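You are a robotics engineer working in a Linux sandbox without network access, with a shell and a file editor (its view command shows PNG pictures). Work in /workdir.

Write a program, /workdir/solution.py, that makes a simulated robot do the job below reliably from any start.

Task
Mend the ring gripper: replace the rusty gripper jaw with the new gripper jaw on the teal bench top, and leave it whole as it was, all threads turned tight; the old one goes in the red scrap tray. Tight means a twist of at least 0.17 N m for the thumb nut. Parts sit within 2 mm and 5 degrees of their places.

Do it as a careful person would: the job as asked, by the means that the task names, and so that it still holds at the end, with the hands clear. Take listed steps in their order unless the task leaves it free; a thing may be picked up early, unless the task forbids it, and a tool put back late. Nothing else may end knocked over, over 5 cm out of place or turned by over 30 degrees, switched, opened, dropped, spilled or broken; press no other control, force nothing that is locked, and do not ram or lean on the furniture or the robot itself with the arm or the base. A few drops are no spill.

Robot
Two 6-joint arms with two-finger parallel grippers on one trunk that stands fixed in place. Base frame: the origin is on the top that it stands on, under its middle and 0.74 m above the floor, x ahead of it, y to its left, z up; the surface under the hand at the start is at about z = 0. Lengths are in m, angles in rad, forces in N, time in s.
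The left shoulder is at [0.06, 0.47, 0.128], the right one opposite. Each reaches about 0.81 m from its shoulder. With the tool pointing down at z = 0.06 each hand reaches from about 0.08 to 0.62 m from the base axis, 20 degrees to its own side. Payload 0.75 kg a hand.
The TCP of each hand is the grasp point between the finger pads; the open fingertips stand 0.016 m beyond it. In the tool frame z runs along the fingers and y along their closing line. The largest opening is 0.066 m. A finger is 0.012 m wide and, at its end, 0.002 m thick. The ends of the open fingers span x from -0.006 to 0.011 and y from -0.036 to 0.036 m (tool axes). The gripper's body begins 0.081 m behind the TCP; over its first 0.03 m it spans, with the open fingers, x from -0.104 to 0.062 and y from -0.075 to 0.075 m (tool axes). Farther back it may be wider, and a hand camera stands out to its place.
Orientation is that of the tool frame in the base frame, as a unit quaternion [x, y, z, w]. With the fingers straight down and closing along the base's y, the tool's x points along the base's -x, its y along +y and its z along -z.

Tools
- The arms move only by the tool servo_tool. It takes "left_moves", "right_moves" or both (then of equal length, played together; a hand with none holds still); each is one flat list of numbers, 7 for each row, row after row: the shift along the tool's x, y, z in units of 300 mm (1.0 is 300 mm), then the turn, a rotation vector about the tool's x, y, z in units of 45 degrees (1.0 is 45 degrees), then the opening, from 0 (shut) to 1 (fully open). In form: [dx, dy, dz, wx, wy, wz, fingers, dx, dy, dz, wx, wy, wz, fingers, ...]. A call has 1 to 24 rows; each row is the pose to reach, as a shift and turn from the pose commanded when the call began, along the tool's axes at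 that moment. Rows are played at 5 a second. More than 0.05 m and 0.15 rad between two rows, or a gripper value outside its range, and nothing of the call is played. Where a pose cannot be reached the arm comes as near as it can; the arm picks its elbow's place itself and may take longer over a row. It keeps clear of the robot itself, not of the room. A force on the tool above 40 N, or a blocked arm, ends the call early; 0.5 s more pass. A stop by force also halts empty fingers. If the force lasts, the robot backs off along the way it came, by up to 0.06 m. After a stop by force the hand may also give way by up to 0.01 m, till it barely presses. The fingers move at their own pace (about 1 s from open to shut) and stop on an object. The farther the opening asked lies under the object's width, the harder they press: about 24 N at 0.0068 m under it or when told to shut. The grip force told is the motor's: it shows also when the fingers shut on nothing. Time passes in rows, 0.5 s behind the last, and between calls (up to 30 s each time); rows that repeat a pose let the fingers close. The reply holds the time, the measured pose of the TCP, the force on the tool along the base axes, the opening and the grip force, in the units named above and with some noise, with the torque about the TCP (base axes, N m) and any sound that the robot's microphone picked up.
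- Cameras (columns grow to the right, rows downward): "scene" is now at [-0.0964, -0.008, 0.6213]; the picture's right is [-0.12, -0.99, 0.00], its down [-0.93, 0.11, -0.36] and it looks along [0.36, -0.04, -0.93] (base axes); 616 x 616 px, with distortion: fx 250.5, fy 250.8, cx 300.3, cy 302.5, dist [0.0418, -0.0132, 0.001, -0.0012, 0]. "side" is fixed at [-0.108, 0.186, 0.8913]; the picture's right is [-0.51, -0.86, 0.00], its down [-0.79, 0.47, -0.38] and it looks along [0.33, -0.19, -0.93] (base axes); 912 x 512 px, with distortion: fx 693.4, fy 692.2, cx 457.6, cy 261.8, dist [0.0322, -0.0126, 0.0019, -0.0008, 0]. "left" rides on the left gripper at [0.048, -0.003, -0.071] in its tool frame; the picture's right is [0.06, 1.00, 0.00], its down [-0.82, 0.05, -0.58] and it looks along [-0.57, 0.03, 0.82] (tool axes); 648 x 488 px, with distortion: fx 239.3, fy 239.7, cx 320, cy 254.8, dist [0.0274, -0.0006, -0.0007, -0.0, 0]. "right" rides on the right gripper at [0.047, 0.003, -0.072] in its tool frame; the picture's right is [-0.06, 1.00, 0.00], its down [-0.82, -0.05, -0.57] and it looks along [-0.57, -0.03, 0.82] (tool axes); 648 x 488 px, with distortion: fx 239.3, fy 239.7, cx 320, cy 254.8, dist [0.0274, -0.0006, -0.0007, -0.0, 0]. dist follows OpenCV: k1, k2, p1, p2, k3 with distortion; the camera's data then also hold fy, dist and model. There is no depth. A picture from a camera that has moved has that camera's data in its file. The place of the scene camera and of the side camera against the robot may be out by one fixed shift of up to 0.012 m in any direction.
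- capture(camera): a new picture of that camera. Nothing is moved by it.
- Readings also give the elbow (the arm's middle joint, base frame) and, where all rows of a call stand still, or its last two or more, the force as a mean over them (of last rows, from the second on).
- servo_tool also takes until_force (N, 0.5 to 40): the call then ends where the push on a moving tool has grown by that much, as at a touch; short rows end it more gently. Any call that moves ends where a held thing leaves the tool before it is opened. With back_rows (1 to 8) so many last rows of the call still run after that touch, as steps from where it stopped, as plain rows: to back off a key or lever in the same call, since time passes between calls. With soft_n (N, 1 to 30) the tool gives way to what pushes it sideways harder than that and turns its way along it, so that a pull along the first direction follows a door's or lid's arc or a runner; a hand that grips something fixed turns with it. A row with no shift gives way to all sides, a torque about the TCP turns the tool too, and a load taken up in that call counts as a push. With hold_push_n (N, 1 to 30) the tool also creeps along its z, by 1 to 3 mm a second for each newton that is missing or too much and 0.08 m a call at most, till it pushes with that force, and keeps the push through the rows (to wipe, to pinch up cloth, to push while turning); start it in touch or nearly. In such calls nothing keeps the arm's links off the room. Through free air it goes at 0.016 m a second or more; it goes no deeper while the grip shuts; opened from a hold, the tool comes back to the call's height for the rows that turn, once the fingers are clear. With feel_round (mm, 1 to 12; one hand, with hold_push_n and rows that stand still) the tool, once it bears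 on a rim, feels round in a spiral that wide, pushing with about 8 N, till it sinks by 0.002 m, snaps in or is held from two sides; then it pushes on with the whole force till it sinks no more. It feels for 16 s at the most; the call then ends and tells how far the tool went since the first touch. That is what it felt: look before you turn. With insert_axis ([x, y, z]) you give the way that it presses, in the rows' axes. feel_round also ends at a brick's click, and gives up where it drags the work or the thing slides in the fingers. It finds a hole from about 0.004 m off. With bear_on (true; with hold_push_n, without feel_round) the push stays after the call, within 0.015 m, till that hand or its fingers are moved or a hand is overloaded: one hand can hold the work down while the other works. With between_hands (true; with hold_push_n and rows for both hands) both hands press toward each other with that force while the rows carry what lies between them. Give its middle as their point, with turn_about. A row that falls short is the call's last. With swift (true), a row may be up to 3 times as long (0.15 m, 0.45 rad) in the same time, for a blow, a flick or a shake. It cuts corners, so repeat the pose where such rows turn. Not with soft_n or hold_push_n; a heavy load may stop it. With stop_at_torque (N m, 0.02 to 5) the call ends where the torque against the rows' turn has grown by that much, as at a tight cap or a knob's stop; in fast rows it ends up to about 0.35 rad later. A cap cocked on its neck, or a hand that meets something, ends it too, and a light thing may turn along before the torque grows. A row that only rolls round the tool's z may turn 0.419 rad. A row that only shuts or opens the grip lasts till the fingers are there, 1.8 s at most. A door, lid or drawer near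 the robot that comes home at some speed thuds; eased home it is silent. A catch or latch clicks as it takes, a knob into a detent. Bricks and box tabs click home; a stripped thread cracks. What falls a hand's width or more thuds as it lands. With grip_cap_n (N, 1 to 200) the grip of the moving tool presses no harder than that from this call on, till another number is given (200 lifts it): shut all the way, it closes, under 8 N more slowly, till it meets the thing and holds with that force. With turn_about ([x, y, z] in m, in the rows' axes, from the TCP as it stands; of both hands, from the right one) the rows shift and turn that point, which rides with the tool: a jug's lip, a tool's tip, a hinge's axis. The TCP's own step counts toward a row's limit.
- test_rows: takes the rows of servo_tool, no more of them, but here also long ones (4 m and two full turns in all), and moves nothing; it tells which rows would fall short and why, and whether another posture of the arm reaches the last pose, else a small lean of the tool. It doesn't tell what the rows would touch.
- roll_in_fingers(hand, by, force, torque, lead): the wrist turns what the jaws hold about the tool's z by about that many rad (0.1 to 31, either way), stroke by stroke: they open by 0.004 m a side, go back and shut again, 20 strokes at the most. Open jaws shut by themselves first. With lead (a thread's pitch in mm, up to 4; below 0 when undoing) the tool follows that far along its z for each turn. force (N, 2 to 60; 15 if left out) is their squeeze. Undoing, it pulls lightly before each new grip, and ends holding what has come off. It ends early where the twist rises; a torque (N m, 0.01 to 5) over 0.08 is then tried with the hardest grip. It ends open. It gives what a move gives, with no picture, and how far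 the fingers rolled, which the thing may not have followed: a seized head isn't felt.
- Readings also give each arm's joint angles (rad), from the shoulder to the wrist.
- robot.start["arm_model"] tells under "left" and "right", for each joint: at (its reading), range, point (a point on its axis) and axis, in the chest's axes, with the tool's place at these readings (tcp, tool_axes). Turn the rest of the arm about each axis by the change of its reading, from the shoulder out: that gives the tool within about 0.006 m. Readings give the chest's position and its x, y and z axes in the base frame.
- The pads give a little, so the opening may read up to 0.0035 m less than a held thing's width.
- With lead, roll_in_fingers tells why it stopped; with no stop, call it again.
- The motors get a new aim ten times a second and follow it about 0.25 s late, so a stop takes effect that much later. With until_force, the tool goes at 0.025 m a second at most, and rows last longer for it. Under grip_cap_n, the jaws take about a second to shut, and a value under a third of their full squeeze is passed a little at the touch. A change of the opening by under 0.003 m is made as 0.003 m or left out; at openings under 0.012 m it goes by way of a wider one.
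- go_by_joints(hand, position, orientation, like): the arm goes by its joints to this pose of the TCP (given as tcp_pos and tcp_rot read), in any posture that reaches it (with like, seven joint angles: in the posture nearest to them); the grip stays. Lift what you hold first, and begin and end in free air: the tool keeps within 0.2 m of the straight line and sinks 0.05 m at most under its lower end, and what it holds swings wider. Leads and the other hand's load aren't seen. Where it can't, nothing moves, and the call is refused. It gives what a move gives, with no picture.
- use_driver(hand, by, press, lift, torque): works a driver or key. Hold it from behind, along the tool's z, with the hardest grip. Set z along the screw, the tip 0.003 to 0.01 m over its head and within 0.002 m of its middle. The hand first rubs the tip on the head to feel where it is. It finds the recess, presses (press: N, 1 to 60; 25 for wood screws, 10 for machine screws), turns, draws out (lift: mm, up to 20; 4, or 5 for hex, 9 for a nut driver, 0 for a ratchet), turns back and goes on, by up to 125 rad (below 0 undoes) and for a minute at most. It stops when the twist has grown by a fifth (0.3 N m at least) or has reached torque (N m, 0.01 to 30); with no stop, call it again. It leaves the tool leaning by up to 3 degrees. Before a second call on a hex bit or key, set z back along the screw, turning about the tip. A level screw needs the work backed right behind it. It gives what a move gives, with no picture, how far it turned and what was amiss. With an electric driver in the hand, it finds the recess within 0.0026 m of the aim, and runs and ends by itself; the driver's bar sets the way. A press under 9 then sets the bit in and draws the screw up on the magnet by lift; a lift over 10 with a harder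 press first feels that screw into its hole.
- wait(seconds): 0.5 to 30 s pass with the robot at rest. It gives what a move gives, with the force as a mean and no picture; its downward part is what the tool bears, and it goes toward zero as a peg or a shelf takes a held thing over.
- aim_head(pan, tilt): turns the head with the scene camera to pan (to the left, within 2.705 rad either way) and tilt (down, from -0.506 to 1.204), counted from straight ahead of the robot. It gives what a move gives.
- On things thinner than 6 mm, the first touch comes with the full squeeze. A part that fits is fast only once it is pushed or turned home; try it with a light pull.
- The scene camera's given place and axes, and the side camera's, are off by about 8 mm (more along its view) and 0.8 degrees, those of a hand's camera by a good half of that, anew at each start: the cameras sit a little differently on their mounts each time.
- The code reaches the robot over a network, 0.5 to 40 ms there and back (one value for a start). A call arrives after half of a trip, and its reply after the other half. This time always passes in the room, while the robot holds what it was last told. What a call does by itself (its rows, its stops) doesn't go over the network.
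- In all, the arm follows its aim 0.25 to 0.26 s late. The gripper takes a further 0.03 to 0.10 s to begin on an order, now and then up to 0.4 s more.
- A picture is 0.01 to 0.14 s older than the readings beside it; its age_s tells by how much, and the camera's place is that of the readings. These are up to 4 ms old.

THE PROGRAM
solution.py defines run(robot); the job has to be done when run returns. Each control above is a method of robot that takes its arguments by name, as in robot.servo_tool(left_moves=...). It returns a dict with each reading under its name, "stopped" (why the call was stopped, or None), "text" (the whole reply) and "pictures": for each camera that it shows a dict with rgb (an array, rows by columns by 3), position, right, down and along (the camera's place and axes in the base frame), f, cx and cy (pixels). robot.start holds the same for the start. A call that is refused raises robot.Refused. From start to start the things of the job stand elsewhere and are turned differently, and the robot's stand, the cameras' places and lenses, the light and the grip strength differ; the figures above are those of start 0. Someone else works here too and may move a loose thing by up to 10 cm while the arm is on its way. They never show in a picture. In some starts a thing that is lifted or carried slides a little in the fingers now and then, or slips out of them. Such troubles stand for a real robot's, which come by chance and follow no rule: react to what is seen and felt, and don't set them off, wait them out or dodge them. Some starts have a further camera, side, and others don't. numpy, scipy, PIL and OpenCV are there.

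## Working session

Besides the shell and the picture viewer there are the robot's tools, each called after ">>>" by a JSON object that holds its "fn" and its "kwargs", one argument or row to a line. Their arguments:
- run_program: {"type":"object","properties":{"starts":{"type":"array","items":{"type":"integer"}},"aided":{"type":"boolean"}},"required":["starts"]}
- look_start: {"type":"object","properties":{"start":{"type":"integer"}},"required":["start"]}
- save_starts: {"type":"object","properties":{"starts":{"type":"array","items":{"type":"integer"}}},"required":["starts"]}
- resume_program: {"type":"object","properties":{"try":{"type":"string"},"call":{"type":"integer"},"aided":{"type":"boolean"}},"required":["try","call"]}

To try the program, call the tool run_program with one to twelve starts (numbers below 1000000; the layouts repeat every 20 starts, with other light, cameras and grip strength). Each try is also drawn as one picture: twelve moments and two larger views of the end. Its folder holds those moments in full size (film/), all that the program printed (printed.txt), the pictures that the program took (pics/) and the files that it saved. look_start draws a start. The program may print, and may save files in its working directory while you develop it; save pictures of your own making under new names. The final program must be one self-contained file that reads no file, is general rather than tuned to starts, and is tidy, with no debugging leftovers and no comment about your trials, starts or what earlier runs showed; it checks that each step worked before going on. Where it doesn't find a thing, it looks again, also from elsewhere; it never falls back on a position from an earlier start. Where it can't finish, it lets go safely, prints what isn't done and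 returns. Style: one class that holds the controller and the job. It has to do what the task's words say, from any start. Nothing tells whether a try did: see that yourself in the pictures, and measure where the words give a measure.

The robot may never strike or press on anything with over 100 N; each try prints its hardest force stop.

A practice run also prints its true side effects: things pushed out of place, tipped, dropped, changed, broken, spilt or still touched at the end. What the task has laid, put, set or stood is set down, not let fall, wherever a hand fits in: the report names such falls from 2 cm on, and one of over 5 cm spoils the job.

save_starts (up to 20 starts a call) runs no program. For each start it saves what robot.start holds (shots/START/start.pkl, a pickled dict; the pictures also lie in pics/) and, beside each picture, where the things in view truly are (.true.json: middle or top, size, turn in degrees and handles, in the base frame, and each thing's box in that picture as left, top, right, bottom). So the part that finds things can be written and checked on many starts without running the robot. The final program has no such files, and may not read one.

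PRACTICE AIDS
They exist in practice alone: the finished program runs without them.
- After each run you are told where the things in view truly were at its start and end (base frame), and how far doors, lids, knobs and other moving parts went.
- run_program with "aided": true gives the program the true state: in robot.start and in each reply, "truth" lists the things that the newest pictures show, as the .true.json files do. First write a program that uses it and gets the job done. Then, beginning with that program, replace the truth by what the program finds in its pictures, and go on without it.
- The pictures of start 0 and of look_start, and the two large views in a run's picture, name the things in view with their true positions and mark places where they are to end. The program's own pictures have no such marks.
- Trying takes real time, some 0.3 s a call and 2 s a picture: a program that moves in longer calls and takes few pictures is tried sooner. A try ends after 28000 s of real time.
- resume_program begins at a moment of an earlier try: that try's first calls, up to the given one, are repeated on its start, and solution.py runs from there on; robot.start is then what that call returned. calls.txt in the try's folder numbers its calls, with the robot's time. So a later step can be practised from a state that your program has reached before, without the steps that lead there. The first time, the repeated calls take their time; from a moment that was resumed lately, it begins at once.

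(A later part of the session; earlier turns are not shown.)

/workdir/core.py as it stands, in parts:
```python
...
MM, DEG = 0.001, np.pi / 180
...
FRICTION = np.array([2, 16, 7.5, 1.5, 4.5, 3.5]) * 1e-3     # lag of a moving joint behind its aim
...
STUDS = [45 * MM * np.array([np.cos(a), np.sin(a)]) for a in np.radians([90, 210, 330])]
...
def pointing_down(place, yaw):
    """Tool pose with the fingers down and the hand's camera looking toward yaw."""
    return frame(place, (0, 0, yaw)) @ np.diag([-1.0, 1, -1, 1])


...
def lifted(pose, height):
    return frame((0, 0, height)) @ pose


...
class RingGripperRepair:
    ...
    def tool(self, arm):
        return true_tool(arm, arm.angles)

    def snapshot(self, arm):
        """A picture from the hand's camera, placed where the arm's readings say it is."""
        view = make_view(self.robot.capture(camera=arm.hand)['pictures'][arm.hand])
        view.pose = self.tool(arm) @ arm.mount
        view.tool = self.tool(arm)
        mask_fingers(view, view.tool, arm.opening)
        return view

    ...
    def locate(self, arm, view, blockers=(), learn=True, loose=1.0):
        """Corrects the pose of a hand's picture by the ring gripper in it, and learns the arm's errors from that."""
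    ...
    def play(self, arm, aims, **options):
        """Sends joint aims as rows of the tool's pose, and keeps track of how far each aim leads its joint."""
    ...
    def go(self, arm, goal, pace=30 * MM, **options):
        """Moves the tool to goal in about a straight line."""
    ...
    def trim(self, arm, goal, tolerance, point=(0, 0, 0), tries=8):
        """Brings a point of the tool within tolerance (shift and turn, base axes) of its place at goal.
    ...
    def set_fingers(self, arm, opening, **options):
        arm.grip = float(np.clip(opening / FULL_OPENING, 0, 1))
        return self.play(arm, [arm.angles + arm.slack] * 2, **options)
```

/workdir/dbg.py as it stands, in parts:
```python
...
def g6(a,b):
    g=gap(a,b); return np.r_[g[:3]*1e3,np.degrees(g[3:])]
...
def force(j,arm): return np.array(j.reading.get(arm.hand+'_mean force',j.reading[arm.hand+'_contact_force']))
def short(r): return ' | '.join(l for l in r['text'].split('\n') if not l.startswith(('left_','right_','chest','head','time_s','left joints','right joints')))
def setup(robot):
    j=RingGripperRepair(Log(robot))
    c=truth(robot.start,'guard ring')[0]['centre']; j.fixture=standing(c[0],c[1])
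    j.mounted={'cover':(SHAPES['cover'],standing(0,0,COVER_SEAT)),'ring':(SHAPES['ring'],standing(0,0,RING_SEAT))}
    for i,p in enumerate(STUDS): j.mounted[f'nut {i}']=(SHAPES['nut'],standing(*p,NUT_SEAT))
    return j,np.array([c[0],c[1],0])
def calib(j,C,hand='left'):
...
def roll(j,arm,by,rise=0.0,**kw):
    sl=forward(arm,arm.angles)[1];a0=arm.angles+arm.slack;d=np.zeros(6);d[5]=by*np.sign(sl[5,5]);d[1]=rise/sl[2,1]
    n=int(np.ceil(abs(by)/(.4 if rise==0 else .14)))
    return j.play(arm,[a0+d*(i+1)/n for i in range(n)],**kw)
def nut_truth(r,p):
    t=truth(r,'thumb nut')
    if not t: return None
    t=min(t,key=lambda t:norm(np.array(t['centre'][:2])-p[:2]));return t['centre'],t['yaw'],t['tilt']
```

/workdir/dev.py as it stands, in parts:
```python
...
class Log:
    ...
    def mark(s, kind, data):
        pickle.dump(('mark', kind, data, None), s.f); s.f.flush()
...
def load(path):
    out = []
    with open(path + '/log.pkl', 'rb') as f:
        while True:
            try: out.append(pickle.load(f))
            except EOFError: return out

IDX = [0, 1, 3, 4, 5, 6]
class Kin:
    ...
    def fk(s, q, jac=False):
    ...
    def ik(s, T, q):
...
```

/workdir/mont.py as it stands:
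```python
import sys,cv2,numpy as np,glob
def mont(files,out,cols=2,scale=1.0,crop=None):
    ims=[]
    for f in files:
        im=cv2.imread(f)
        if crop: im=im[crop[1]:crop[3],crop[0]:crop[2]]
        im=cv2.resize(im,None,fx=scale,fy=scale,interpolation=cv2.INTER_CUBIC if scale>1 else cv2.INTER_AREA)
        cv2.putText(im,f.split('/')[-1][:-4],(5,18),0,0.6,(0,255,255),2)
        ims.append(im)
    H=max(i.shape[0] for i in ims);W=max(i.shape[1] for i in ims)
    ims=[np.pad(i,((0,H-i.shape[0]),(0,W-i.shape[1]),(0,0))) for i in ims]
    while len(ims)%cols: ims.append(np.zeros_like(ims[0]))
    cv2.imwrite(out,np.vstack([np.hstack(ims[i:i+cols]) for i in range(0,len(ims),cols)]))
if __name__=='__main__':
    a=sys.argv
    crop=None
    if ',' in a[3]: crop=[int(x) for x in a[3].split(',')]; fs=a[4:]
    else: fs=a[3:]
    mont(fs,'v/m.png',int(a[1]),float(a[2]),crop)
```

>>> {"fn": "run_program", "kwargs": {
  "starts": [7],
  "aided": true
}}

```text
start 7: the program ran to its end; ended at 146 s after 136 calls; force stops 0; side effects: head nut is still touched; picture: runs/006_start7/film.png
truly, at the start (base frame, m): gripper jaw middle [0.324, 0.161, 0.024], turned -156.0 degrees; gripper jaw middle [0.272, 0.043, 0.066], turned 30.0 degrees; gripper jaw middle [0.228, 0.043, 0.066], turned 150.0 degrees; jaw cover middle [0.25, 0.03, 0.072], turned -90.0 degrees; guard ring middle [0.25, 0.03, 0.075], turned -90.0 degrees; thumb nut middle [0.289, 0.008, 0.086], turned -90.0 degrees; thumb nut middle [0.25, 0.075, 0.086], turned -90.0 degrees; thumb nut middle [0.211, 0.008, 0.086], turned -90.0 degrees; rusty gripper jaw middle [0.25, 0.005, 0.066], turned -90.0 degrees; red scrap tray top [0.147, -0.201, 0.004], turned -96.0 degrees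; leaflet middle [0.503, 0.026, 0.133], turned -90.0 degrees; scrap tray middle [0.147, -0.201, 0.015], turned -96.0 degrees
truly, at the end (base frame, m): gripper jaw middle [0.324, 0.161, 0.024], turned -156.0 degrees; gripper jaw middle [0.272, 0.043, 0.066], turned 30.0 degrees; gripper jaw middle [0.228, 0.043, 0.066], turned 150.0 degrees; jaw cover middle [0.25, 0.03, 0.072], turned -90.0 degrees; guard ring middle [0.25, 0.03, 0.075], turned -90.0 degrees; thumb nut middle [0.289, 0.008, 0.086], turned -90.0 degrees; thumb nut middle [0.25, 0.075, 0.092], turned 119.0 degrees; thumb nut middle [0.211, 0.008, 0.086], turned -90.0 degrees; rusty gripper jaw middle [0.25, 0.005, 0.066], turned -90.0 degrees; red scrap tray top [0.147, -0.201, 0.004], turned -96.0 degrees; leaflet middle [0.503, 0.026, 0.133], turned -90.0 degrees; scrap tray middle [0.147, -0.201, 0.015], turned -96.0 degrees
 slack [-2.45 -3.43  2.07  2.76  1.43  9.74] w 0.0206 32.1 tq -0.03 ([0.25, 0.075, 0.09], -94.0, 0)
   pull 108.0 None  [ -1.94  44.95 107.75] slack [ -3.1  -37.26   4.37   3.57  -1.54   2.89] w 0.0206 32.3 tq -0.1 ([0.25, 0.075, 0.09], -94.0, 0)
   back 111.8 None  [  0.75  46.44 107.86] slack [  2.17  -4.95   5.14   7.54  -2.87 -13.44] w 0.0307 0.1 tq 0.01 ([0.25, 0.075, 0.09], -94.0, 0)
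   rolled 114.9 None  [ -1.25  45.04 108.15] slack [-1.43 -4.92  6.12  3.25 -3.02 16.58] w 0.0206 32.2 tq -0.06 ([0.25, 0.075, 0.09], 48.0, 0)
   pull 115.7 None  [ -1.25  45.05 108.23] slack [ -2.15 -34.35   3.89   4.94   0.03   1.42] w 0.0206 32.1 tq 0.01 ([0.25, 0.075, 0.09], 48.0, 0)
   back 119.5 None  [  1.53  46.23 108.53] slack [ 4.59 -3.37  5.1   5.28 -0.36 -5.84] w 0.0307 0.0 tq -0.06 ([0.25, 0.075, 0.09], 49.0, 0)
   rolled 122.5 None  [ -2.05  44.95 108.24] slack [-2.91 -2.85  3.28  2.66 -0.35 15.28] w 0.0206 32.3 tq -0.1 ([0.25, 0.075, 0.091], -169.0, 0)
   pull 123.3 None  [ -2.04  44.85 108.34] slack [ -3.14 -36.21   3.95   2.96  -0.85   1.05] w 0.0206 32.4 tq -0.03 ([0.25, 0.075, 0.091], -169.0, 0)
   back 127.1 None  [  0.45  46.14 108.45] slack [  1.26  -3.56   5.09   7.55  -2.22 -11.68] w 0.0307 0.0 tq 0.02 ([0.25, 0.075, 0.091], -169.0, 0)
   rolled 130.2 None  [ -1.25  45.04 108.82] slack [-1.73 -1.45  3.19  3.96  0.87 16.06] w 0.0206 31.9 tq -0.05 ([0.25, 0.075, 0.091], -25.0, 0)
   pull 130.9 None  [ -1.25  45.04 108.92] slack [ -1.8  -35.92   3.41   4.14   0.53   7.97] w 0.0206 31.8 tq -0.04 ([0.25, 0.075, 0.091], -25.0, 0)
   back 134.8 None  [  1.14  47.03 108.05] slack [ 3.61 -2.3   1.79  7.46 -0.17 -9.31] w 0.0307 0.1 tq -0.01 ([0.25, 0.075, 0.091], -25.0, 0)
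   rolled 138.1 None  [ -1.95  44.65 108.22] slack [-2.76 -2.67  2.95  2.12  1.68  9.63] w 0.0206 32.1 tq -0.08 ([0.25, 0.075, 0.092], 117.0, 0)
   pull 138.8 None  [ -1.95  44.55 108.32] slack [ -2.92 -36.2    3.6    2.26   1.22   3.48] w 0.0206 31.7 tq -0.03 ([0.25, 0.075, 0.092], 117.0, 0)
   back 142.6 None  [  1.05  46.34 108.22] slack [  1.77  -1.5    1.16   9.73   3.62 -11.89] w 0.0307 0.0 tq 0.01 ([0.25, 0.075, 0.092], 117.0, 0)
off True 0.87 131 corr [-0.23 -0.51 -0.04  0.08  0.   -0.05] tool [  0.62  45.93 108.18] F [ 0.5  -2.11  0.53] w 0.0211
up True 0.85 132 corr [-0.43 -0.46 -0.37  0.26 -0.07  0.02] tool [  0.86  46.01 112.61] F [ -1.8   3.3 -20.4] w 0.0211
up True 0.84 133 corr [-0.28 -0.34 -0.38  0.1  -0.03 -0.01] tool [  1.52  46.68 117.41] F [ -2.8   5.3 -20.3] w 0.0211
```

```bash
cd /workdir; sed -n 6,30p runs/006_start7/printed.txt | cut -c1-200; python3 mont.py 3 2 200,60,460,340 $(ls runs/006_start7/pics/*left.png | sed -n '8p;9p;$p')
```

```text
above True 0.89 199 corr [-0.11 -0.3   0.11 -0.05  0.09 -0.05] tool [  0.66  45.61 125.18] F [-0.3 -1.2  4. ] w 0.036
at True 0.91 187 corr [ 0.22  0.11 -0.27 -0.02  0.1   0.04] tool [  1.11  45.85 100.9 ] F [ 3.7 -6.3 -2.7] w 0.036
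   shut 30.2 None  [  0.94  45.94 100.9 ] slack [  1.99 -18.55   1.52   7.79   6.74   4.02] w 0.0204 31.9 tq -0.03 ([0.25, 0.075, 0.086], -90.0, 0)
   loosen 31.0 None  [  0.94  45.94 100.9 ] slack [  2.89 -18.61   1.62   5.66   6.6   15.78] w 0.0204 32.0 tq -0.09 ([0.25, 0.075, 0.086], -90.0, 0)
   loosen 31.7 None  [  0.94  46.04 100.9 ] slack [  2.   -18.29   1.13   7.98   6.82  15.35] w 0.0204 31.7 tq -0.17 ([0.25, 0.075, 0.086], -89.0, 0)
   loosen 32.5 None  [  0.85  46.04 100.9 ] slack [  1.68 -18.2    0.99   8.26   6.79   9.87] w 0.0204 32.2 tq -0.12 ([0.25, 0.075, 0.086], -88.0, 0)
   loosen 33.2 None  [  0.95  46.04 100.9 ] slack [  1.85 -18.35   1.22   8.35   6.69  15.71] w 0.0204 32.5 tq -0.16 ([0.25, 0.075, 0.086], -88.0, 0)
   loosen 33.9 None  [  0.85  46.04 100.9 ] slack [  1.55 -18.24   1.05   8.57   6.71  13.94] w 0.0204 32.0 tq -0.17 ([0.25, 0.075, 0.086], -87.0, 0)
   loosen 34.7 None  [  0.85  46.04 100.9 ] slack [  1.41 -18.28   1.12   8.93   6.61   3.34] w 0.0204 31.9 tq -0.13 ([0.25, 0.075, 0.086], -86.0, 0)
   loosen 35.4 None  [  0.85  46.04 100.9 ] slack [  1.38 -18.29   1.13   9.     6.59  10.82] w 0.0204 31.5 tq -0.2 ([0.25, 0.075, 0.086], -86.0, 0)
   loosen 36.1 None  [  0.85  46.04 100.9 ] slack [  1.35 -18.3    1.14   9.07   6.57  18.29] w 0.0204 31.9 tq -0.14 ([0.25, 0.075, 0.086], -86.0, 0)
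   rolled 38.1 None  [ -1.15  44.85 101.59] slack [ -1.74 -17.48   2.32   4.04   5.08   8.04] w 0.0204 31.8 tq -0.01 ([0.25, 0.075, 0.086], 58.0, 0)
   pull 38.8 None  [ -1.25  44.95 101.59] slack [ -1.9  -35.59   1.7    4.13   5.28   1.9 ] w 0.0204 32.0 tq -0.04 ([0.25, 0.075, 0.086], 59.0, 0)
   back 42.6 None  [  0.25  46.64 102.02] slack [  1.45 -15.93   1.42   7.28   1.85  -5.18] w 0.0314 0.1 tq 0.03 ([0.25, 0.075, 0.086], 59.0, 0)
   rolled 45.7 None  [ -1.35  44.95 102.27] slack [ -2.31 -13.42  -1.52   4.63   9.31  15.23] w 0.0206 32.2 tq -0.05 ([0.25, 0.075, 0.087], -158.0, 0)
   pull 46.4 None  [ -1.35  44.95 102.37] slack [ -2.35 -35.91  -1.31   4.74   8.99   9.19] w 0.0206 32.1 tq -0.02 ([0.25, 0.075, 0.087], -158.0, 0)
   back 50.2 None  [  0.74  46.74 102.8 ] slack [  2.54 -14.25   1.63   7.37   1.94 -10.39] w 0.0307 0.0 tq 0.04 ([0.25, 0.075, 0.087], -158.0, 0)
   rolled 53.3 None  [ -1.95  44.65 103.67] slack [ -2.98 -12.44   1.92   2.63   4.27  15.22] w 0.0206 32.1 tq -0.05 ([0.25, 0.075, 0.087], -17.0, 0)
   pull 54.1 None  [ -1.96  44.65 103.77] slack [ -2.16 -36.29   2.73   0.72   3.12   8.7 ] w 0.0206 32.1 tq -0.04 ([0.25, 0.075, 0.087], -17.0, 0)
   back 57.9 None  [  0.44  47.24 103.8 ] slack [  3.31 -11.36   0.74   5.22  -0.03  -8.91] w 0.0307 0.0 tq -0.03 ([0.25, 0.075, 0.087], -17.0, 0)
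   rolled 61.1 None  [ -2.15  44.75 104.17] slack [ -3.31 -11.38   2.05   2.67   3.07  12.88] w 0.0206 31.7 tq 0.01 ([0.25, 0.075, 0.088], 128.0, 0)
   pull 61.9 None  [ -2.24  44.75 104.27] slack [ -3.6  -35.78   2.06   2.86   2.82   2.6 ] w 0.0206 31.4 tq -0.09 ([0.25, 0.075, 0.088], 129.0, 0)
   back 65.7 None  [  0.83  46.63 104.39] slack [  3.53 -11.76   3.4    5.28  -0.28 -11.38] w 0.0307 0.0 tq 0.05 ([0.25, 0.075, 0.088], 129.0, 0)
   rolled 68.9 None  [ -1.95  44.85 104.97] slack [ -2.8  -10.54   3.58   2.65   0.71  13.4 ] w 0.0206 32.0 tq -0.1 ([0.25, 0.075, 0.088], -89.0, 0)
   pull 69.6 None  [ -1.95  44.85 105.06] slack [ -2.55 -34.71   1.92   2.06   2.97   9.87] w 0.0206 32.4 tq -0.06 ([0.25, 0.075, 0.088], -88.0, 0)
```

View /workdir/v/m.png

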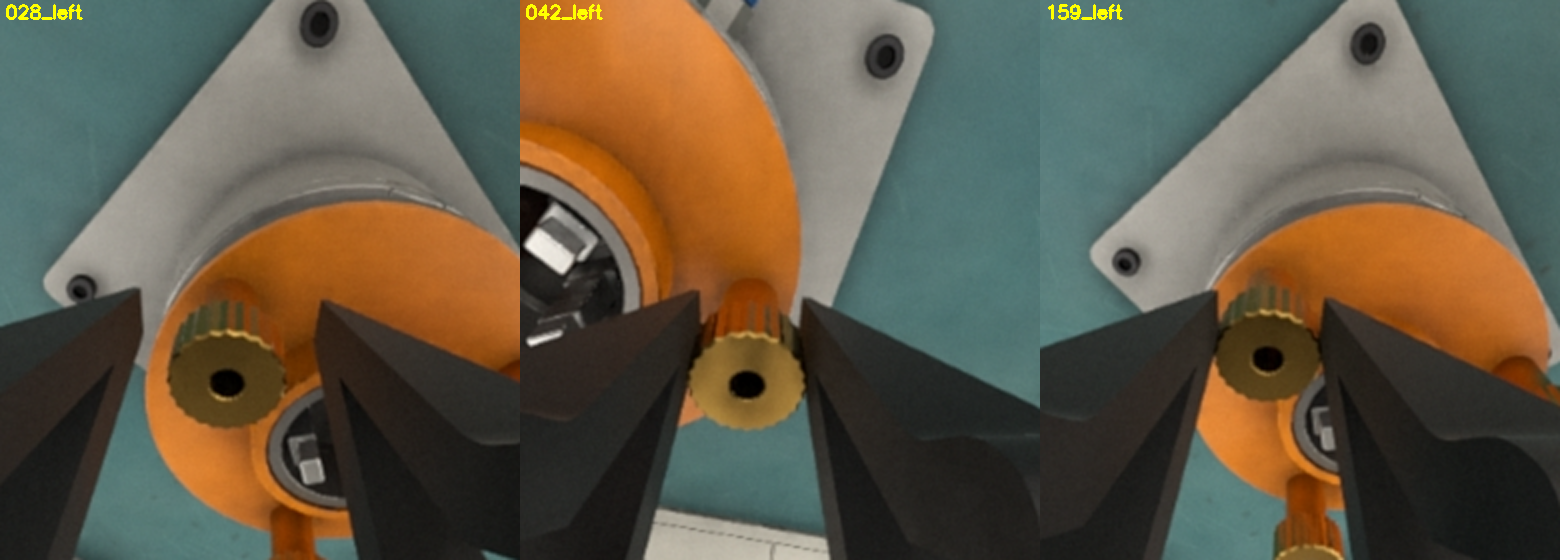

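```bash
cd /workdir; python3 - <<'EOF'
from dev import *
L=load('runs/006_start7')
S=[r for n,k,r,_ in L if n=='servo_tool']
for r in S[-14:]: print(r['time_s'],r['left_tcp_pos'],r['left_contact_force'],r['left_wrist_torque'],r['left_joint angles'])
EOF
cat >> dbg.py <<'EOF'
def save(j,name):
    st={k:v for k,v in vars(j).items() if k not in('robot',)}
    pickle.dump(st,open(f'ck_{name}.pkl','wb'));print('CHECKPOINT',name,'call',j.robot.n)
def restore(robot,path,n0=0,cls=None):
    cls=cls or RingGripperRepair
    j=cls.__new__(cls);vars(j).update(pickle.load(open('/workdir/runs/'+path,'rb')));j.robot=Log(robot);j.robot.n=n0
    return j
def helpers(j,arm):
    C=j.fixture[:3,3];R=j.robot
    def look(tag, **kw):
        v = j.snapshot(arm); t = v.tool; ok = j.locate(arm, v, **kw)
        print(tag, ok, round(v.fit.share, 2), v.fit.count, 'corr', g6(t, v.tool), 'tool', (v.tool[:3, 3] - C) * 1e3, 'w', arm.opening)
        R.mark('view', (tag, v.pose, v.tool, arm.opening)); return v
    def st(tag,p=None):
        print('  ', tag, j.reading['time_s'], j.reading['stopped'] or '', short(j.reading), (j.tool(arm)[:3, 3] - C) * 1e3, 'sl', (arm.slack * 1e3).round(), 'w', arm.opening, 'F', force(j,arm).round(), 'tq', j.reading[arm.hand+'_wrist_torque'][2], nut_truth(j.reading, p) if p is not None else '')
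    return look,st
EOF
cat > solution.py <<'EOF'
import sys; sys.path.insert(0, '/workdir')
from dbg import *
def run(robot):
    j, C = setup(robot); arm = calib(j, C); R = j.robot; look, st = helpers(j, arm)
    tol = np.r_[.6 * MM, .6 * MM, 1.5 * MM, [.7 * DEG] * 3]
    for i, spot in ((0, (0.2, 0.16)), (1, (0.16, 0.16)), (2, (0.12, 0.16))):
        goal = pointing_down(C + [*STUDS[i], 0.102], -3.6); p = goal[:3, 3]
        j.set_fingers(arm, 0.036)
        j.go(arm, lifted(goal, .04)); j.go(arm, lifted(goal, .022)); look('above')
        j.go(arm, goal); j.trim(arm, goal, tol); v = look('at'); j.trim(arm, goal, tol)
        j.mounted.pop(f'nut {i}')
        for k in range(20):
            j.set_fingers(arm, 0)
            roll(j, arm, 4.4)
            z = j.tool(arm)[2, 3]; a = arm.angles + arm.slack; b = a.copy(); b[1] = arm.angles[1] - FRICTION[1] - 0.02
            j.play(arm, [b])
            if k > 6 and i == 0: R.capture(camera='left'); st('pull', p)
            if j.tool(arm)[2, 3] - z > 0.004: break
            j.play(arm, [a])
            j.set_fingers(arm, 0.031); roll(j, arm, -4.4)
        print('strokes', k + 1); look('off')
        j.go(arm, pointing_down(C + [*STUDS[i], 0.125], -1.2)); look('up'); save(j, f'nut{i}')
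        j.go(arm, pointing_down(C + [*STUDS[i], 0.15], -1.2)); look('up')
        j.go(arm, pointing_down([*spot, 0.15], -1.2)); j.go(arm, pointing_down([*spot, 0.045], -1.2)); look('low'); st('low')
        j.go(arm, pointing_down([*spot, 0.028], -1.2), pace=.005); st('down'); look('down')
        j.set_fingers(arm, 0.036); j.go(arm, pointing_down([*spot, 0.07], -1.2)); look('left'); j.go(arm, pointing_down([*spot, 0.15], -1.2))
    j.set_fingers(arm, 0.066)
    j.go(arm, pointing_down(C + [0, 0, .15], -1.2)); look('bare'); save(j, 'nutsoff')
EOF
```

```text
130.2 [0.2448, 0.069, 0.1084] [-3.1, 0.2, 0.1] [0.49, 0.07, -0.05] [1.14, 0.304, 0.0, 1.567, -0.002, 1.229, 1.367]
130.9 [0.2448, 0.069, 0.1085] [-1.0, -4.0, -10.7] [-0.15, -0.21, -0.04] [1.14, 0.304, 0.0, 1.567, 0.0, 1.229, 1.374]
131.7 [0.2448, 0.069, 0.1084] [1.0, -8.6, 3.9] [0.44, 0.24, -0.03] [1.14, 0.304, 0.0, 1.567, 0.0, 1.229, 1.374]
132.8 [0.247, 0.0702, 0.1076] [1.2, -3.7, 0.9] [0.15, 0.17, 0.0] [1.134, 0.304, 0.0, 1.571, -0.005, 1.225, 1.375]
134.8 [0.2472, 0.071, 0.1076] [-2.3, 5.6, -2.8] [-0.33, -0.18, -0.01] [1.134, 0.304, 0.0, 1.571, -0.007, 1.229, -1.108]
135.9 [0.2474, 0.0707, 0.1077] [2.7, -4.4, 0.9] [0.25, 0.0, 0.0] [1.133, 0.304, 0.0, 1.571, -0.003, 1.227, -1.122]
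138.1 [0.2441, 0.0686, 0.1078] [-3.3, 1.3, 0.0] [0.37, 0.17, -0.08] [1.14, 0.304, 0.0, 1.569, 0.002, 1.227, 1.37]
138.8 [0.2441, 0.0685, 0.1079] [5.5, -13.3, -4.8] [0.34, 0.31, -0.03] [1.141, 0.304, 0.0, 1.569, 0.0, 1.227, 1.379]
139.6 [0.2441, 0.0685, 0.1078] [-2.5, 2.6, -0.2] [0.13, 0.21, -0.01] [1.141, 0.304, 0.0, 1.569, 0.0, 1.225, 1.384]
140.7 [0.2456, 0.0693, 0.1077] [-0.6, 1.2, -0.5] [0.04, 0.12, 0.08] [1.138, 0.304, 0.0, 1.569, -0.005, 1.225, 1.384]
142.6 [0.2471, 0.0703, 0.1078] [2.0, -4.2, 1.1] [0.09, 0.08, 0.01] [1.136, 0.304, 0.0, 1.569, -0.007, 1.225, -1.108]
143.8 [0.2469, 0.0704, 0.1078] [-0.1, -1.6, -0.5] [-0.03, -0.14, 0.02] [1.136, 0.304, 0.0, 1.569, -0.005, 1.227, -1.119]
144.7 [0.2474, 0.0705, 0.1125] [-1.8, 3.3, -20.4] [-0.25, -0.11, 0.04] [1.134, 0.304, 0.0, 1.553, -0.005, 1.25, -1.121]
145.5 [0.248, 0.0711, 0.1173] [-2.8, 5.3, -20.3] [-0.4, -0.19, 0.01] [1.133, 0.304, 0.0, 1.538, -0.005, 1.274, -1.121]
```

>>> {"fn": "run_program", "kwargs": {
  "starts": [7],
  "aided": true
}}

```text
start 7: the program ran to its end; ended at 404 s after 298 calls; force stops 1, the hardest at 58 N; side effects: none; picture: runs/007_start7/film.png
truly, at the start (base frame, m): gripper jaw middle [0.324, 0.161, 0.024], turned -156.0 degrees; gripper jaw middle [0.272, 0.043, 0.066], turned 30.0 degrees; gripper jaw middle [0.228, 0.043, 0.066], turned 150.0 degrees; jaw cover middle [0.25, 0.03, 0.072], turned -90.0 degrees; guard ring middle [0.25, 0.03, 0.075], turned -90.0 degrees; thumb nut middle [0.289, 0.008, 0.086], turned -90.0 degrees; thumb nut middle [0.25, 0.075, 0.086], turned -90.0 degrees; thumb nut middle [0.211, 0.008, 0.086], turned -90.0 degrees; rusty gripper jaw middle [0.25, 0.005, 0.066], turned -90.0 degrees; red scrap tray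 top [0.147, -0.201, 0.004], turned -96.0 degrees; leaflet middle [0.503, 0.026, 0.133], turned -90.0 degrees; scrap tray middle [0.147, -0.201, 0.015], turned -96.0 degrees
truly, at the end (base frame, m): gripper jaw middle [0.324, 0.161, 0.024], turned -156.0 degrees; gripper jaw middle [0.272, 0.043, 0.066], turned 30.0 degrees; gripper jaw middle [0.228, 0.043, 0.066], turned 150.0 degrees; jaw cover middle [0.25, 0.03, 0.072], turned -90.0 degrees; guard ring middle [0.25, 0.03, 0.075], turned -90.0 degrees; thumb nut middle [0.353, 0.106, 0.017], turned 140.0 degrees; thumb nut middle [0.201, 0.161, 0.017], turned 121.0 degrees; thumb nut middle [0.114, 0.051, 0.01], turned 119.0 degrees; rusty gripper jaw middle [0.25, 0.005, 0.066], turned -90.0 degrees; red scrap tray top [0.147, -0.201, 0.004], turned -96.0 degrees; leaflet middle [0.504, 0.026, 0.133], turned -90.0 degrees; scrap tray middle [0.147, -0.201, 0.015], turned -96.0 degrees
 27.79] sl [ 3. 16.  7.  5. -3.  5.] w 0.018 F [ 1. -2.  6.] tq -0.03 
down False 1.0 21 corr [ 0.  0.  0.  0.  0. -0.] tool [-48.93 130.25  27.79] w 0.018
left True 0.85 140 corr [-0.6   0.89 -0.16 -0.09 -0.02 -0.1 ] tool [-49.25 130.23  68.64] w 0.036
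above True 0.87 160 corr [ 0.02 -0.11  0.43 -0.08  0.04 -0.07] tool [-37.35 -22.3  122.54] w 0.036
at True 0.93 145 corr [-0.21 -0.1  -0.09 -0.13  0.04 -0.09] tool [-38.77 -22.18 100.52] w 0.036
strokes 13
off True 0.82 88 corr [ 0.38  0.19  0.14 -0.11  0.22  0.05] tool [-41.78  -5.84 126.77] w 0.0
up True 0.94 120 corr [ 0.37  0.18 -0.1  -0.05 -0.13  0.03] tool [-23.48  -7.53 125.34] w 0.0
CHECKPOINT nut1 call 194
up True 0.98 154 corr [-0.05 -0.02 -0.24 -0.21  0.11  0.03] tool [-32.22  -5.6  140.62] w 0.0
low False 0.88 21 corr [ 0.  0.  0.  0.  0. -0.] tool [-89.01 130.99  48.99] w 0.0
   low 271.6  stops so far: 1, the hardest at 58 N [-89.01 130.99  48.99] sl [  1.  22.   2.   3.  -4. -12.] w 0.0 F [ 2. -1.  5.] tq -0.04 
   down 273.1  stops so far: 1, the hardest at 58 N [-90.75 130.3   27.72] sl [  1.  18.   3.  -0.  -1. -12.] w 0.0 F [ 1. -1.  6.] tq 0.07 
down False 1.0 8 corr [ 0.  0.  0.  0. -0. -0.] tool [-90.75 130.3   27.72] w 0.0
left True 0.88 138 corr [-0.68  0.35  0.17 -0.05  0.07  0.05] tool [-89.73 131.33  69.07] w 0.036
above True 0.76 156 corr [-0.3   0.64 -0.25 -0.01  0.04  0.06] tool [ 40.93 -21.29 124.36] w 0.036
at True 0.79 150 corr [ 0.06  0.09 -0.28 -0.02  0.02  0.06] tool [ 39.02 -22.96 103.07] w 0.036
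strokes 11
off True 0.95 116 corr [-0.02  0.15 -0.74  0.01 -0.12  0.05] tool [ 37.96 -22.06 106.82] w 0.0
up True 0.92 123 corr [-0.11 -0.21 -0.24 -0.   -0.1   0.06] tool [ 40.12 -22.89 123.38] w 0.0
CHECKPOINT nut2 call 284
up True 0.93 147 corr [ 0.    0.    0.02 -0.12 -0.1   0.03] tool [ 39.09 -20.65 142.78] w 0.0
low False 0.7 21 corr [ 0.  0.  0. -0. -0.  0.] tool [-129.93  129.01   46.71] w 0.0
   low 395.5  stops so far: 1, the hardest at 58 N [-129.93  129.01   46.71] sl [ 3. 19. 10.  3. -6. -2.] w 0.0 F [ 0. -0.  5.] tq 0.01 
   down 396.8  stops so far: 1, the hardest at 58 N [-130.01  129.63   29.29] sl [-3. 17. 11.  2. -8.  2.] w 0.0 F [-1. -1.  6.] tq -0.02 
down False 0.67 20 corr [ 0.  0.  0. -0. -0. -0.] tool [-130.01  129.63   29.29] w 0.0
left True 0.89 94 corr [-0.18  0.05 -0.29 -0.02  0.12  0.04] tool [-128.91  129.32   69.48] w 0.036
bare True 0.96 205 corr [-0.08 -0.02  0.15 -0.09  0.04  0.02] tool [ -0.19   0.55 150.15] w 0.066
CHECKPOINT nutsoff call 298
```

```bash
cd /workdir; sed -n 6,16p runs/007_start7/printed.txt | cut -c1-200; python3 - <<'EOF'
from dev import *
L=load('runs/007_start7');n=0
for nm,k,r,_ in L[1:]:
    if nm=='mark': continue
    n+=1
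    if nm=='servo_tool' and (178<=n<=194 or 272<=n<=281 or 21<=n<=28 or 121<=n<=130):
        t=[(x['centre'],x['yaw'],x['tilt']) for x in r['truth'] if x['name']=='thumb nut' and x['centre'][2]>0.05]
        print(n,r['time_s'],r['stopped'],r['left_tcp_pos'],r['left_contact_force'],r['left_joint angles'][6],r['left_width'],t[-1 if n>200 else 1:][:1] if n>30 else '')
EOF
python3 mont.py 4 1.5 170,60,470,340 $(ls runs/007_start7/pics/*left.png | sed -n '8,19p')
```

```text
above True 0.92 188 corr [-0.16 -0.27 -0.18  0.1   0.05  0.03] tool [  0.43  45.74 123.3 ] w 0.036
at True 0.87 149 corr [-0.02  0.05 -0.32 -0.04  0.01  0.03] tool [  0.67  45.54 100.58] w 0.0358
   pull 105.7   [ 0.38 45.1  96.58] sl [  2. -36.   5.   4.  -0.   2.] w 0.018 F [  5. -11. -11.] tq -0.09 ([0.25, 0.075, 0.092], 103.0, 0)
   pull 115.2   [ 0.29 45.1  99.55] sl [  1. -29.   5.   6.  -1.  -1.] w 0.018 F [  4. -10.  -4.] tq 0.04 ([0.25, 0.075, 0.095], -10.0, 1)
   pull 124.4   [  0.19  43.71 101.68] sl [ -1. -26.   5.   6.   4.  -5.] w 0.018 F [  5. -11.  -3.] tq -0.06 ([0.25, 0.074, 0.097], -123.0, 4)
strokes 10
off True 0.77 132 corr [-0.08 -0.21 -0.05  0.03  0.08 -0.09] tool [  0.11  43.5  101.63] w 0.018
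up True 0.8 127 corr [ 0.16 -0.41 -0.34  0.22  0.01  0.05] tool [  2.6   45.05 120.25] w 0.018
CHECKPOINT nut0 call 95
up True 0.84 139 corr [ 0.43 -0.22 -0.19  0.11  0.02  0.04] tool [  2.02  44.83 144.49] w 0.018
low False 0.78 35 corr [ 0.  0.  0. -0.  0.  0.] tool [-49.4  131.29  46.61] w 0.018
21 28.9 None [0.2469, 0.0695, 0.1004] [0.7, -0.1, 9.4] -2.417 0.0358 
22 29.6 None [0.2469, 0.0695, 0.1004] [1.2, 1.1, 8.4] -2.417 0.0358 
23 30.3 None [0.2469, 0.0695, 0.1004] [-0.1, 1.1, 8.4] -2.417 0.0358 
25 31.1 None [0.2469, 0.0695, 0.1004] [0.5, 1.6, 8.2] -2.417 0.0358 
26 31.9 None [0.2469, 0.0695, 0.1004] [-0.7, 1.0, 7.6] -2.417 0.0358 
27 32.6 None [0.2469, 0.0695, 0.1004] [-0.7, 0.8, 8.2] -2.417 0.0358 
28 33.3 None [0.2469, 0.0695, 0.1004] [-0.5, 1.3, 8.4] -2.417 0.0358 
121 154.8 None [0.207, 0.0016, 0.1007] [0.8, -3.0, -1.0] 2.114 0.0307 [([0.211, 0.008, 0.087], 163.0, 0)]
122 157.5 None [0.2076, 0.0022, 0.1017] [-0.6, 6.5, -4.1] -2.276 0.0307 [([0.211, 0.008, 0.087], 163.0, 0)]
123 158.7 None [0.2066, 0.0012, 0.102] [-2.4, 5.3, -0.3] -2.283 0.0206 [([0.211, 0.008, 0.087], 162.0, 0)]
124 161.4 None [0.2062, 0.0012, 0.1024] [0.2, -3.9, 0.0] 2.096 0.0206 [([0.211, 0.008, 0.087], 53.0, 0)]
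125 162.1 None [0.2062, 0.0012, 0.1024] [2.8, -15.2, -1.6] 2.114 0.0206 [([0.211, 0.008, 0.087], 54.0, 0)]
126 162.8 None [0.2062, 0.0012, 0.1024] [0.2, -4.2, 0.5] 2.114 0.0206 [([0.211, 0.008, 0.087], 54.0, 0)]
127 164.0 None [0.207, 0.0014, 0.1025] [-1.0, 1.7, -3.0] 2.114 0.0307 [([0.211, 0.008, 0.087], 54.0, 0)]
128 166.7 None [0.2078, 0.0029, 0.1022] [-1.4, 5.5, -2.7] -2.274 0.0307 [([0.211, 0.008, 0.087], 54.0, 0)]
129 167.8 None [0.2064, 0.0014, 0.1022] [2.1, -6.3, -0.3] -2.288 0.0206 [([0.211, 0.008, 0.087], 51.0, 0)]
130 170.6 None [0.2064, 0.0014, 0.1027] [1.9, -7.7, -0.2] 2.098 0.0206 [([0.211, 0.008, 0.088], -57.0, 0)]
178 245.7 None [0.2051, 0.0013, 0.1106] [-0.9, -0.2, 3.4] 2.101 0.0206 [([0.211, 0.008, 0.092], 128.0, 3)]
179 246.4 None [0.2053, 0.0011, 0.1118] [1.7, -14.7, -1.0] 2.114 0.0206 [([0.211, 0.008, 0.094], 129.0, 3)]
180 247.2 None [0.2068, 0.0009, 0.1127] [-1.0, 1.9, 4.0] 2.112 0.0206 [([0.213, 0.008, 0.095], 129.0, 4)]
181 248.3 None [0.207, 0.0016, 0.1116] [0.8, -2.8, 4.2] 2.112 0.0307 [([0.211, 0.008, 0.092], 92.0, 0)]
182 251.0 None [0.2078, 0.0022, 0.1115] [-2.5, 6.9, 0.7] -2.274 0.0307 [([0.211, 0.008, 0.092], 92.0, 0)]
183 252.2 None [0.207, 0.0012, 0.1112] [-2.9, 9.2, -0.4] -2.283 0.0209 [([0.211, 0.008, 0.092], 91.0, 0)]
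184 254.2 stopped in row 8 (left hand): the force on the tool passed its limit at 58 N (the readings are from after the stop); the commanded pose is now the measured one [0.2034, 0.0184, 0.1101] [0.6, -1.7, 3.8] -0.03 0.0 [([0.211, 0.008, 0.092], 82.0, 0)]
185 254.9 None [0.2034, 0.0182, 0.1122] [3.6, -10.9, -1.5] -0.03 0.0 [([0.211, 0.008, 0.092], 82.0, 0)]
186 255.6 None [0.2036, 0.018, 0.1135] [-0.9, 1.9, 1.6] -0.03 0.0 [([0.211, 0.008, 0.092], 82.0, 0)]
187 257.0 None [0.204, 0.0181, 0.1134] [-0.3, 2.1, 2.2] -0.03 0.031 [([0.211, 0.008, 0.092], 83.0, 0)]
188 259.1 None [0.204, 0.0159, 0.1162] [-1.6, 2.8, 1.5] -3.044 0.031 []
189 260.4 None [0.2037, 0.0159, 0.1159] [-0.9, 1.5, 3.0] -3.044 0.0 []
190 263.2 None [0.2029, 0.0164, 0.1154] [0.3, 1.0, 2.6] 1.325 0.0 []
191 263.9 None [0.2031, 0.0177, 0.1258] [-0.6, 4.1, -4.5] 1.363 0.0 []
193 264.9 None [0.2216, 0.0161, 0.1248] [1.6, -4.1, 4.7] 1.463 0.0 []
272 372.8 None [0.2852, 0.0029, 0.1016] [-2.2, 3.2, 1.0] -2.423 0.0307 [([0.289, 0.008, 0.092], 11.0, 0)]
273 373.9 None [0.2855, 0.0028, 0.1017] [-0.2, 0.2, 4.8] -2.436 0.0199 [([0.289, 0.008, 0.092], 8.0, 2)]
274 376.7 None [0.2867, 0.0016, 0.1028] [-4.3, 9.3, -1.0] 1.953 0.0199 [([0.289, 0.007, 0.094], -100.0, 3)]
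275 377.4 None [0.2859, 0.0023, 0.1049] [5.5, -10.1, -3.5] 1.962 0.0199 [([0.288, 0.008, 0.096], -100.0, 3)]
276 378.1 None [0.2852, 0.0026, 0.1052] [-1.2, 3.9, 2.3] 1.962 0.0199 [([0.288, 0.008, 0.096], -100.0, 3)]
277 379.2 None [0.2849, 0.0027, 0.103] [-6.0, 12.4, -1.9] 1.962 0.031 []
278 382.0 None [0.2851, 0.0027, 0.1027] [-7.1, 14.1, -2.3] -2.424 0.031 []
279 383.3 None [0.2855, 0.002, 0.1027] [2.1, -3.9, 3.8] -2.433 0.0 []
280 386.1 None [0.285, 0.0028, 0.1021] [-2.3, 5.4, 1.2] 1.953 0.0 []
281 386.8 None [0.2843, 0.0019, 0.1072] [6.1, -10.9, -1.7] 1.963 0.0 []
```

View /workdir/v/m.png

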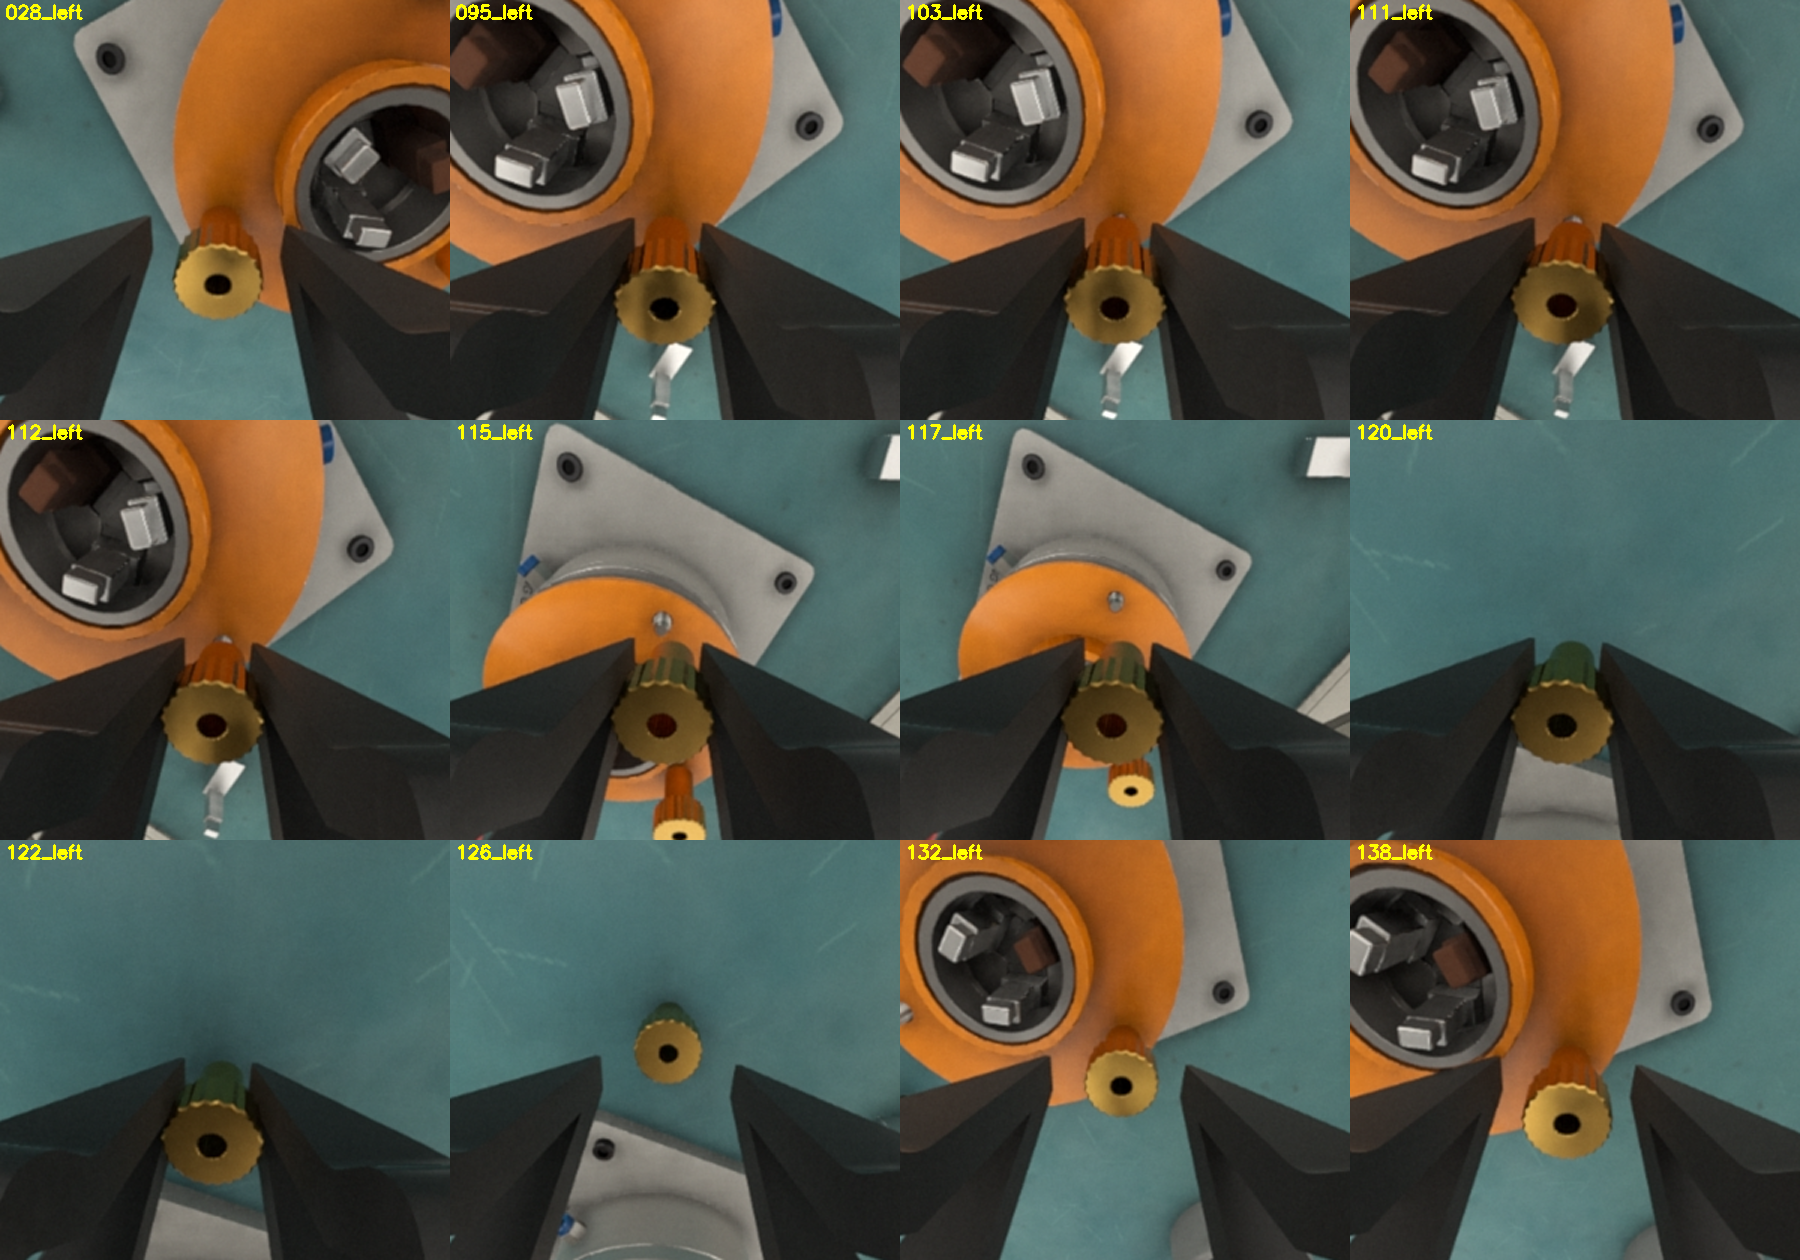

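```bash
cd /workdir
cat > an9.py <<'EOF'
from dev import *
np.set_printoptions(suppress=True,precision=2,linewidth=220)
for run in('003_start7','004_start7','004_start4','004_start12'):
    L=load('runs/'+run);k=Kin(L[0][2],'left');E=[];TA=[];Q=[]
    for n,kw,r,note in L:
        if n=='servo_tool' and note[0]=='left' and (run[2]=='3' or len(E)<38):
            q=np.array(r['left_joint angles'])[IDX];qc=k.ik(note[1],q);J=k.fk(q,True)[1]
            E.append((qc-q)*1e3);TA.append(-J.T@np.r_[r['left_contact_force'],r['left_wrist_torque']]);Q.append(q)
    E=np.array(E);TA=np.array(TA);o=[]
    for j in range(6):
        A=np.c_[TA[:,j],np.ones(len(E))];c=np.linalg.lstsq(A,E[:,j],rcond=None)[0];b=np.polyfit(E[:,j],TA[:,j],1)
        o.append([1e3*b[0],c[0],c[1],(E[:,j]-A@c).std(),E[:,j].std(),(TA[:,j]-np.polyval(b,E[:,j])).std()])
    print(run,'kp, mrad/Nm, off, resid, std, tau resid');print(np.array(o).T)
EOF
python3 an9.py
```

```text
003_start7 kp, mrad/Nm, off, resid, std, tau resid
[[ 54.42  24.53 232.79  11.67 108.03   1.97]
 [  1.34   2.09   0.5    3.27   0.9   31.25]
 [ -2.13  -5.17   5.7    7.44  -1.23  -2.72]
 [  1.29   8.86   2.84   2.04   3.56   2.97]
 [  1.34   9.1    3.02   2.09   3.75   3.07]
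 [  0.26   0.96   1.93   0.12   1.23   0.02]]
004_start7 kp, mrad/Nm, off, resid, std, tau resid
[[ 73.09 -28.82 353.54  25.37 -63.22   3.76]
 [  3.84 -12.18   1.8    7.95  -0.32  74.73]
 [ -2.63 -12.74  -1.6    7.31   1.66  -2.66]
 [  2.23  13.08   4.89   2.91   5.28   4.1 ]
 [  2.62  16.23   8.08   3.26   5.34   4.83]
 [  0.31   0.64   2.17   0.16   2.34   0.03]]
004_start4 kp, mrad/Nm, off, resid, std, tau resid
[[ 47.5  -28.24 409.61   3.15 -55.37   2.87]
 [  3.47  -9.55   1.86   2.7   -0.23  75.25]
 [ -4.25  -8.57  -4.66   8.94   3.92  -6.82]
 [  2.6   13.62   4.     3.14   4.98   4.48]
 [  2.84  15.94   8.19   3.15   5.01   5.06]
 [  0.3    0.74   1.88   0.11   2.44   0.03]]
004_start12 kp, mrad/Nm, off, resid, std, tau resid
[[ 80.36 -46.97 378.05  18.43 -39.7    3.55]
 [  4.29  -7.72   1.88   7.74  -0.16  83.01]
 [ -3.24 -12.6    0.42   9.45  -0.08  -3.99]
 [  2.47  12.4    5.12   3.12   5.38   4.19]
 [  3.05  15.53   9.51   3.37   5.39   4.99]
 [  0.34   0.97   2.3    0.15   2.67   0.03]]
```

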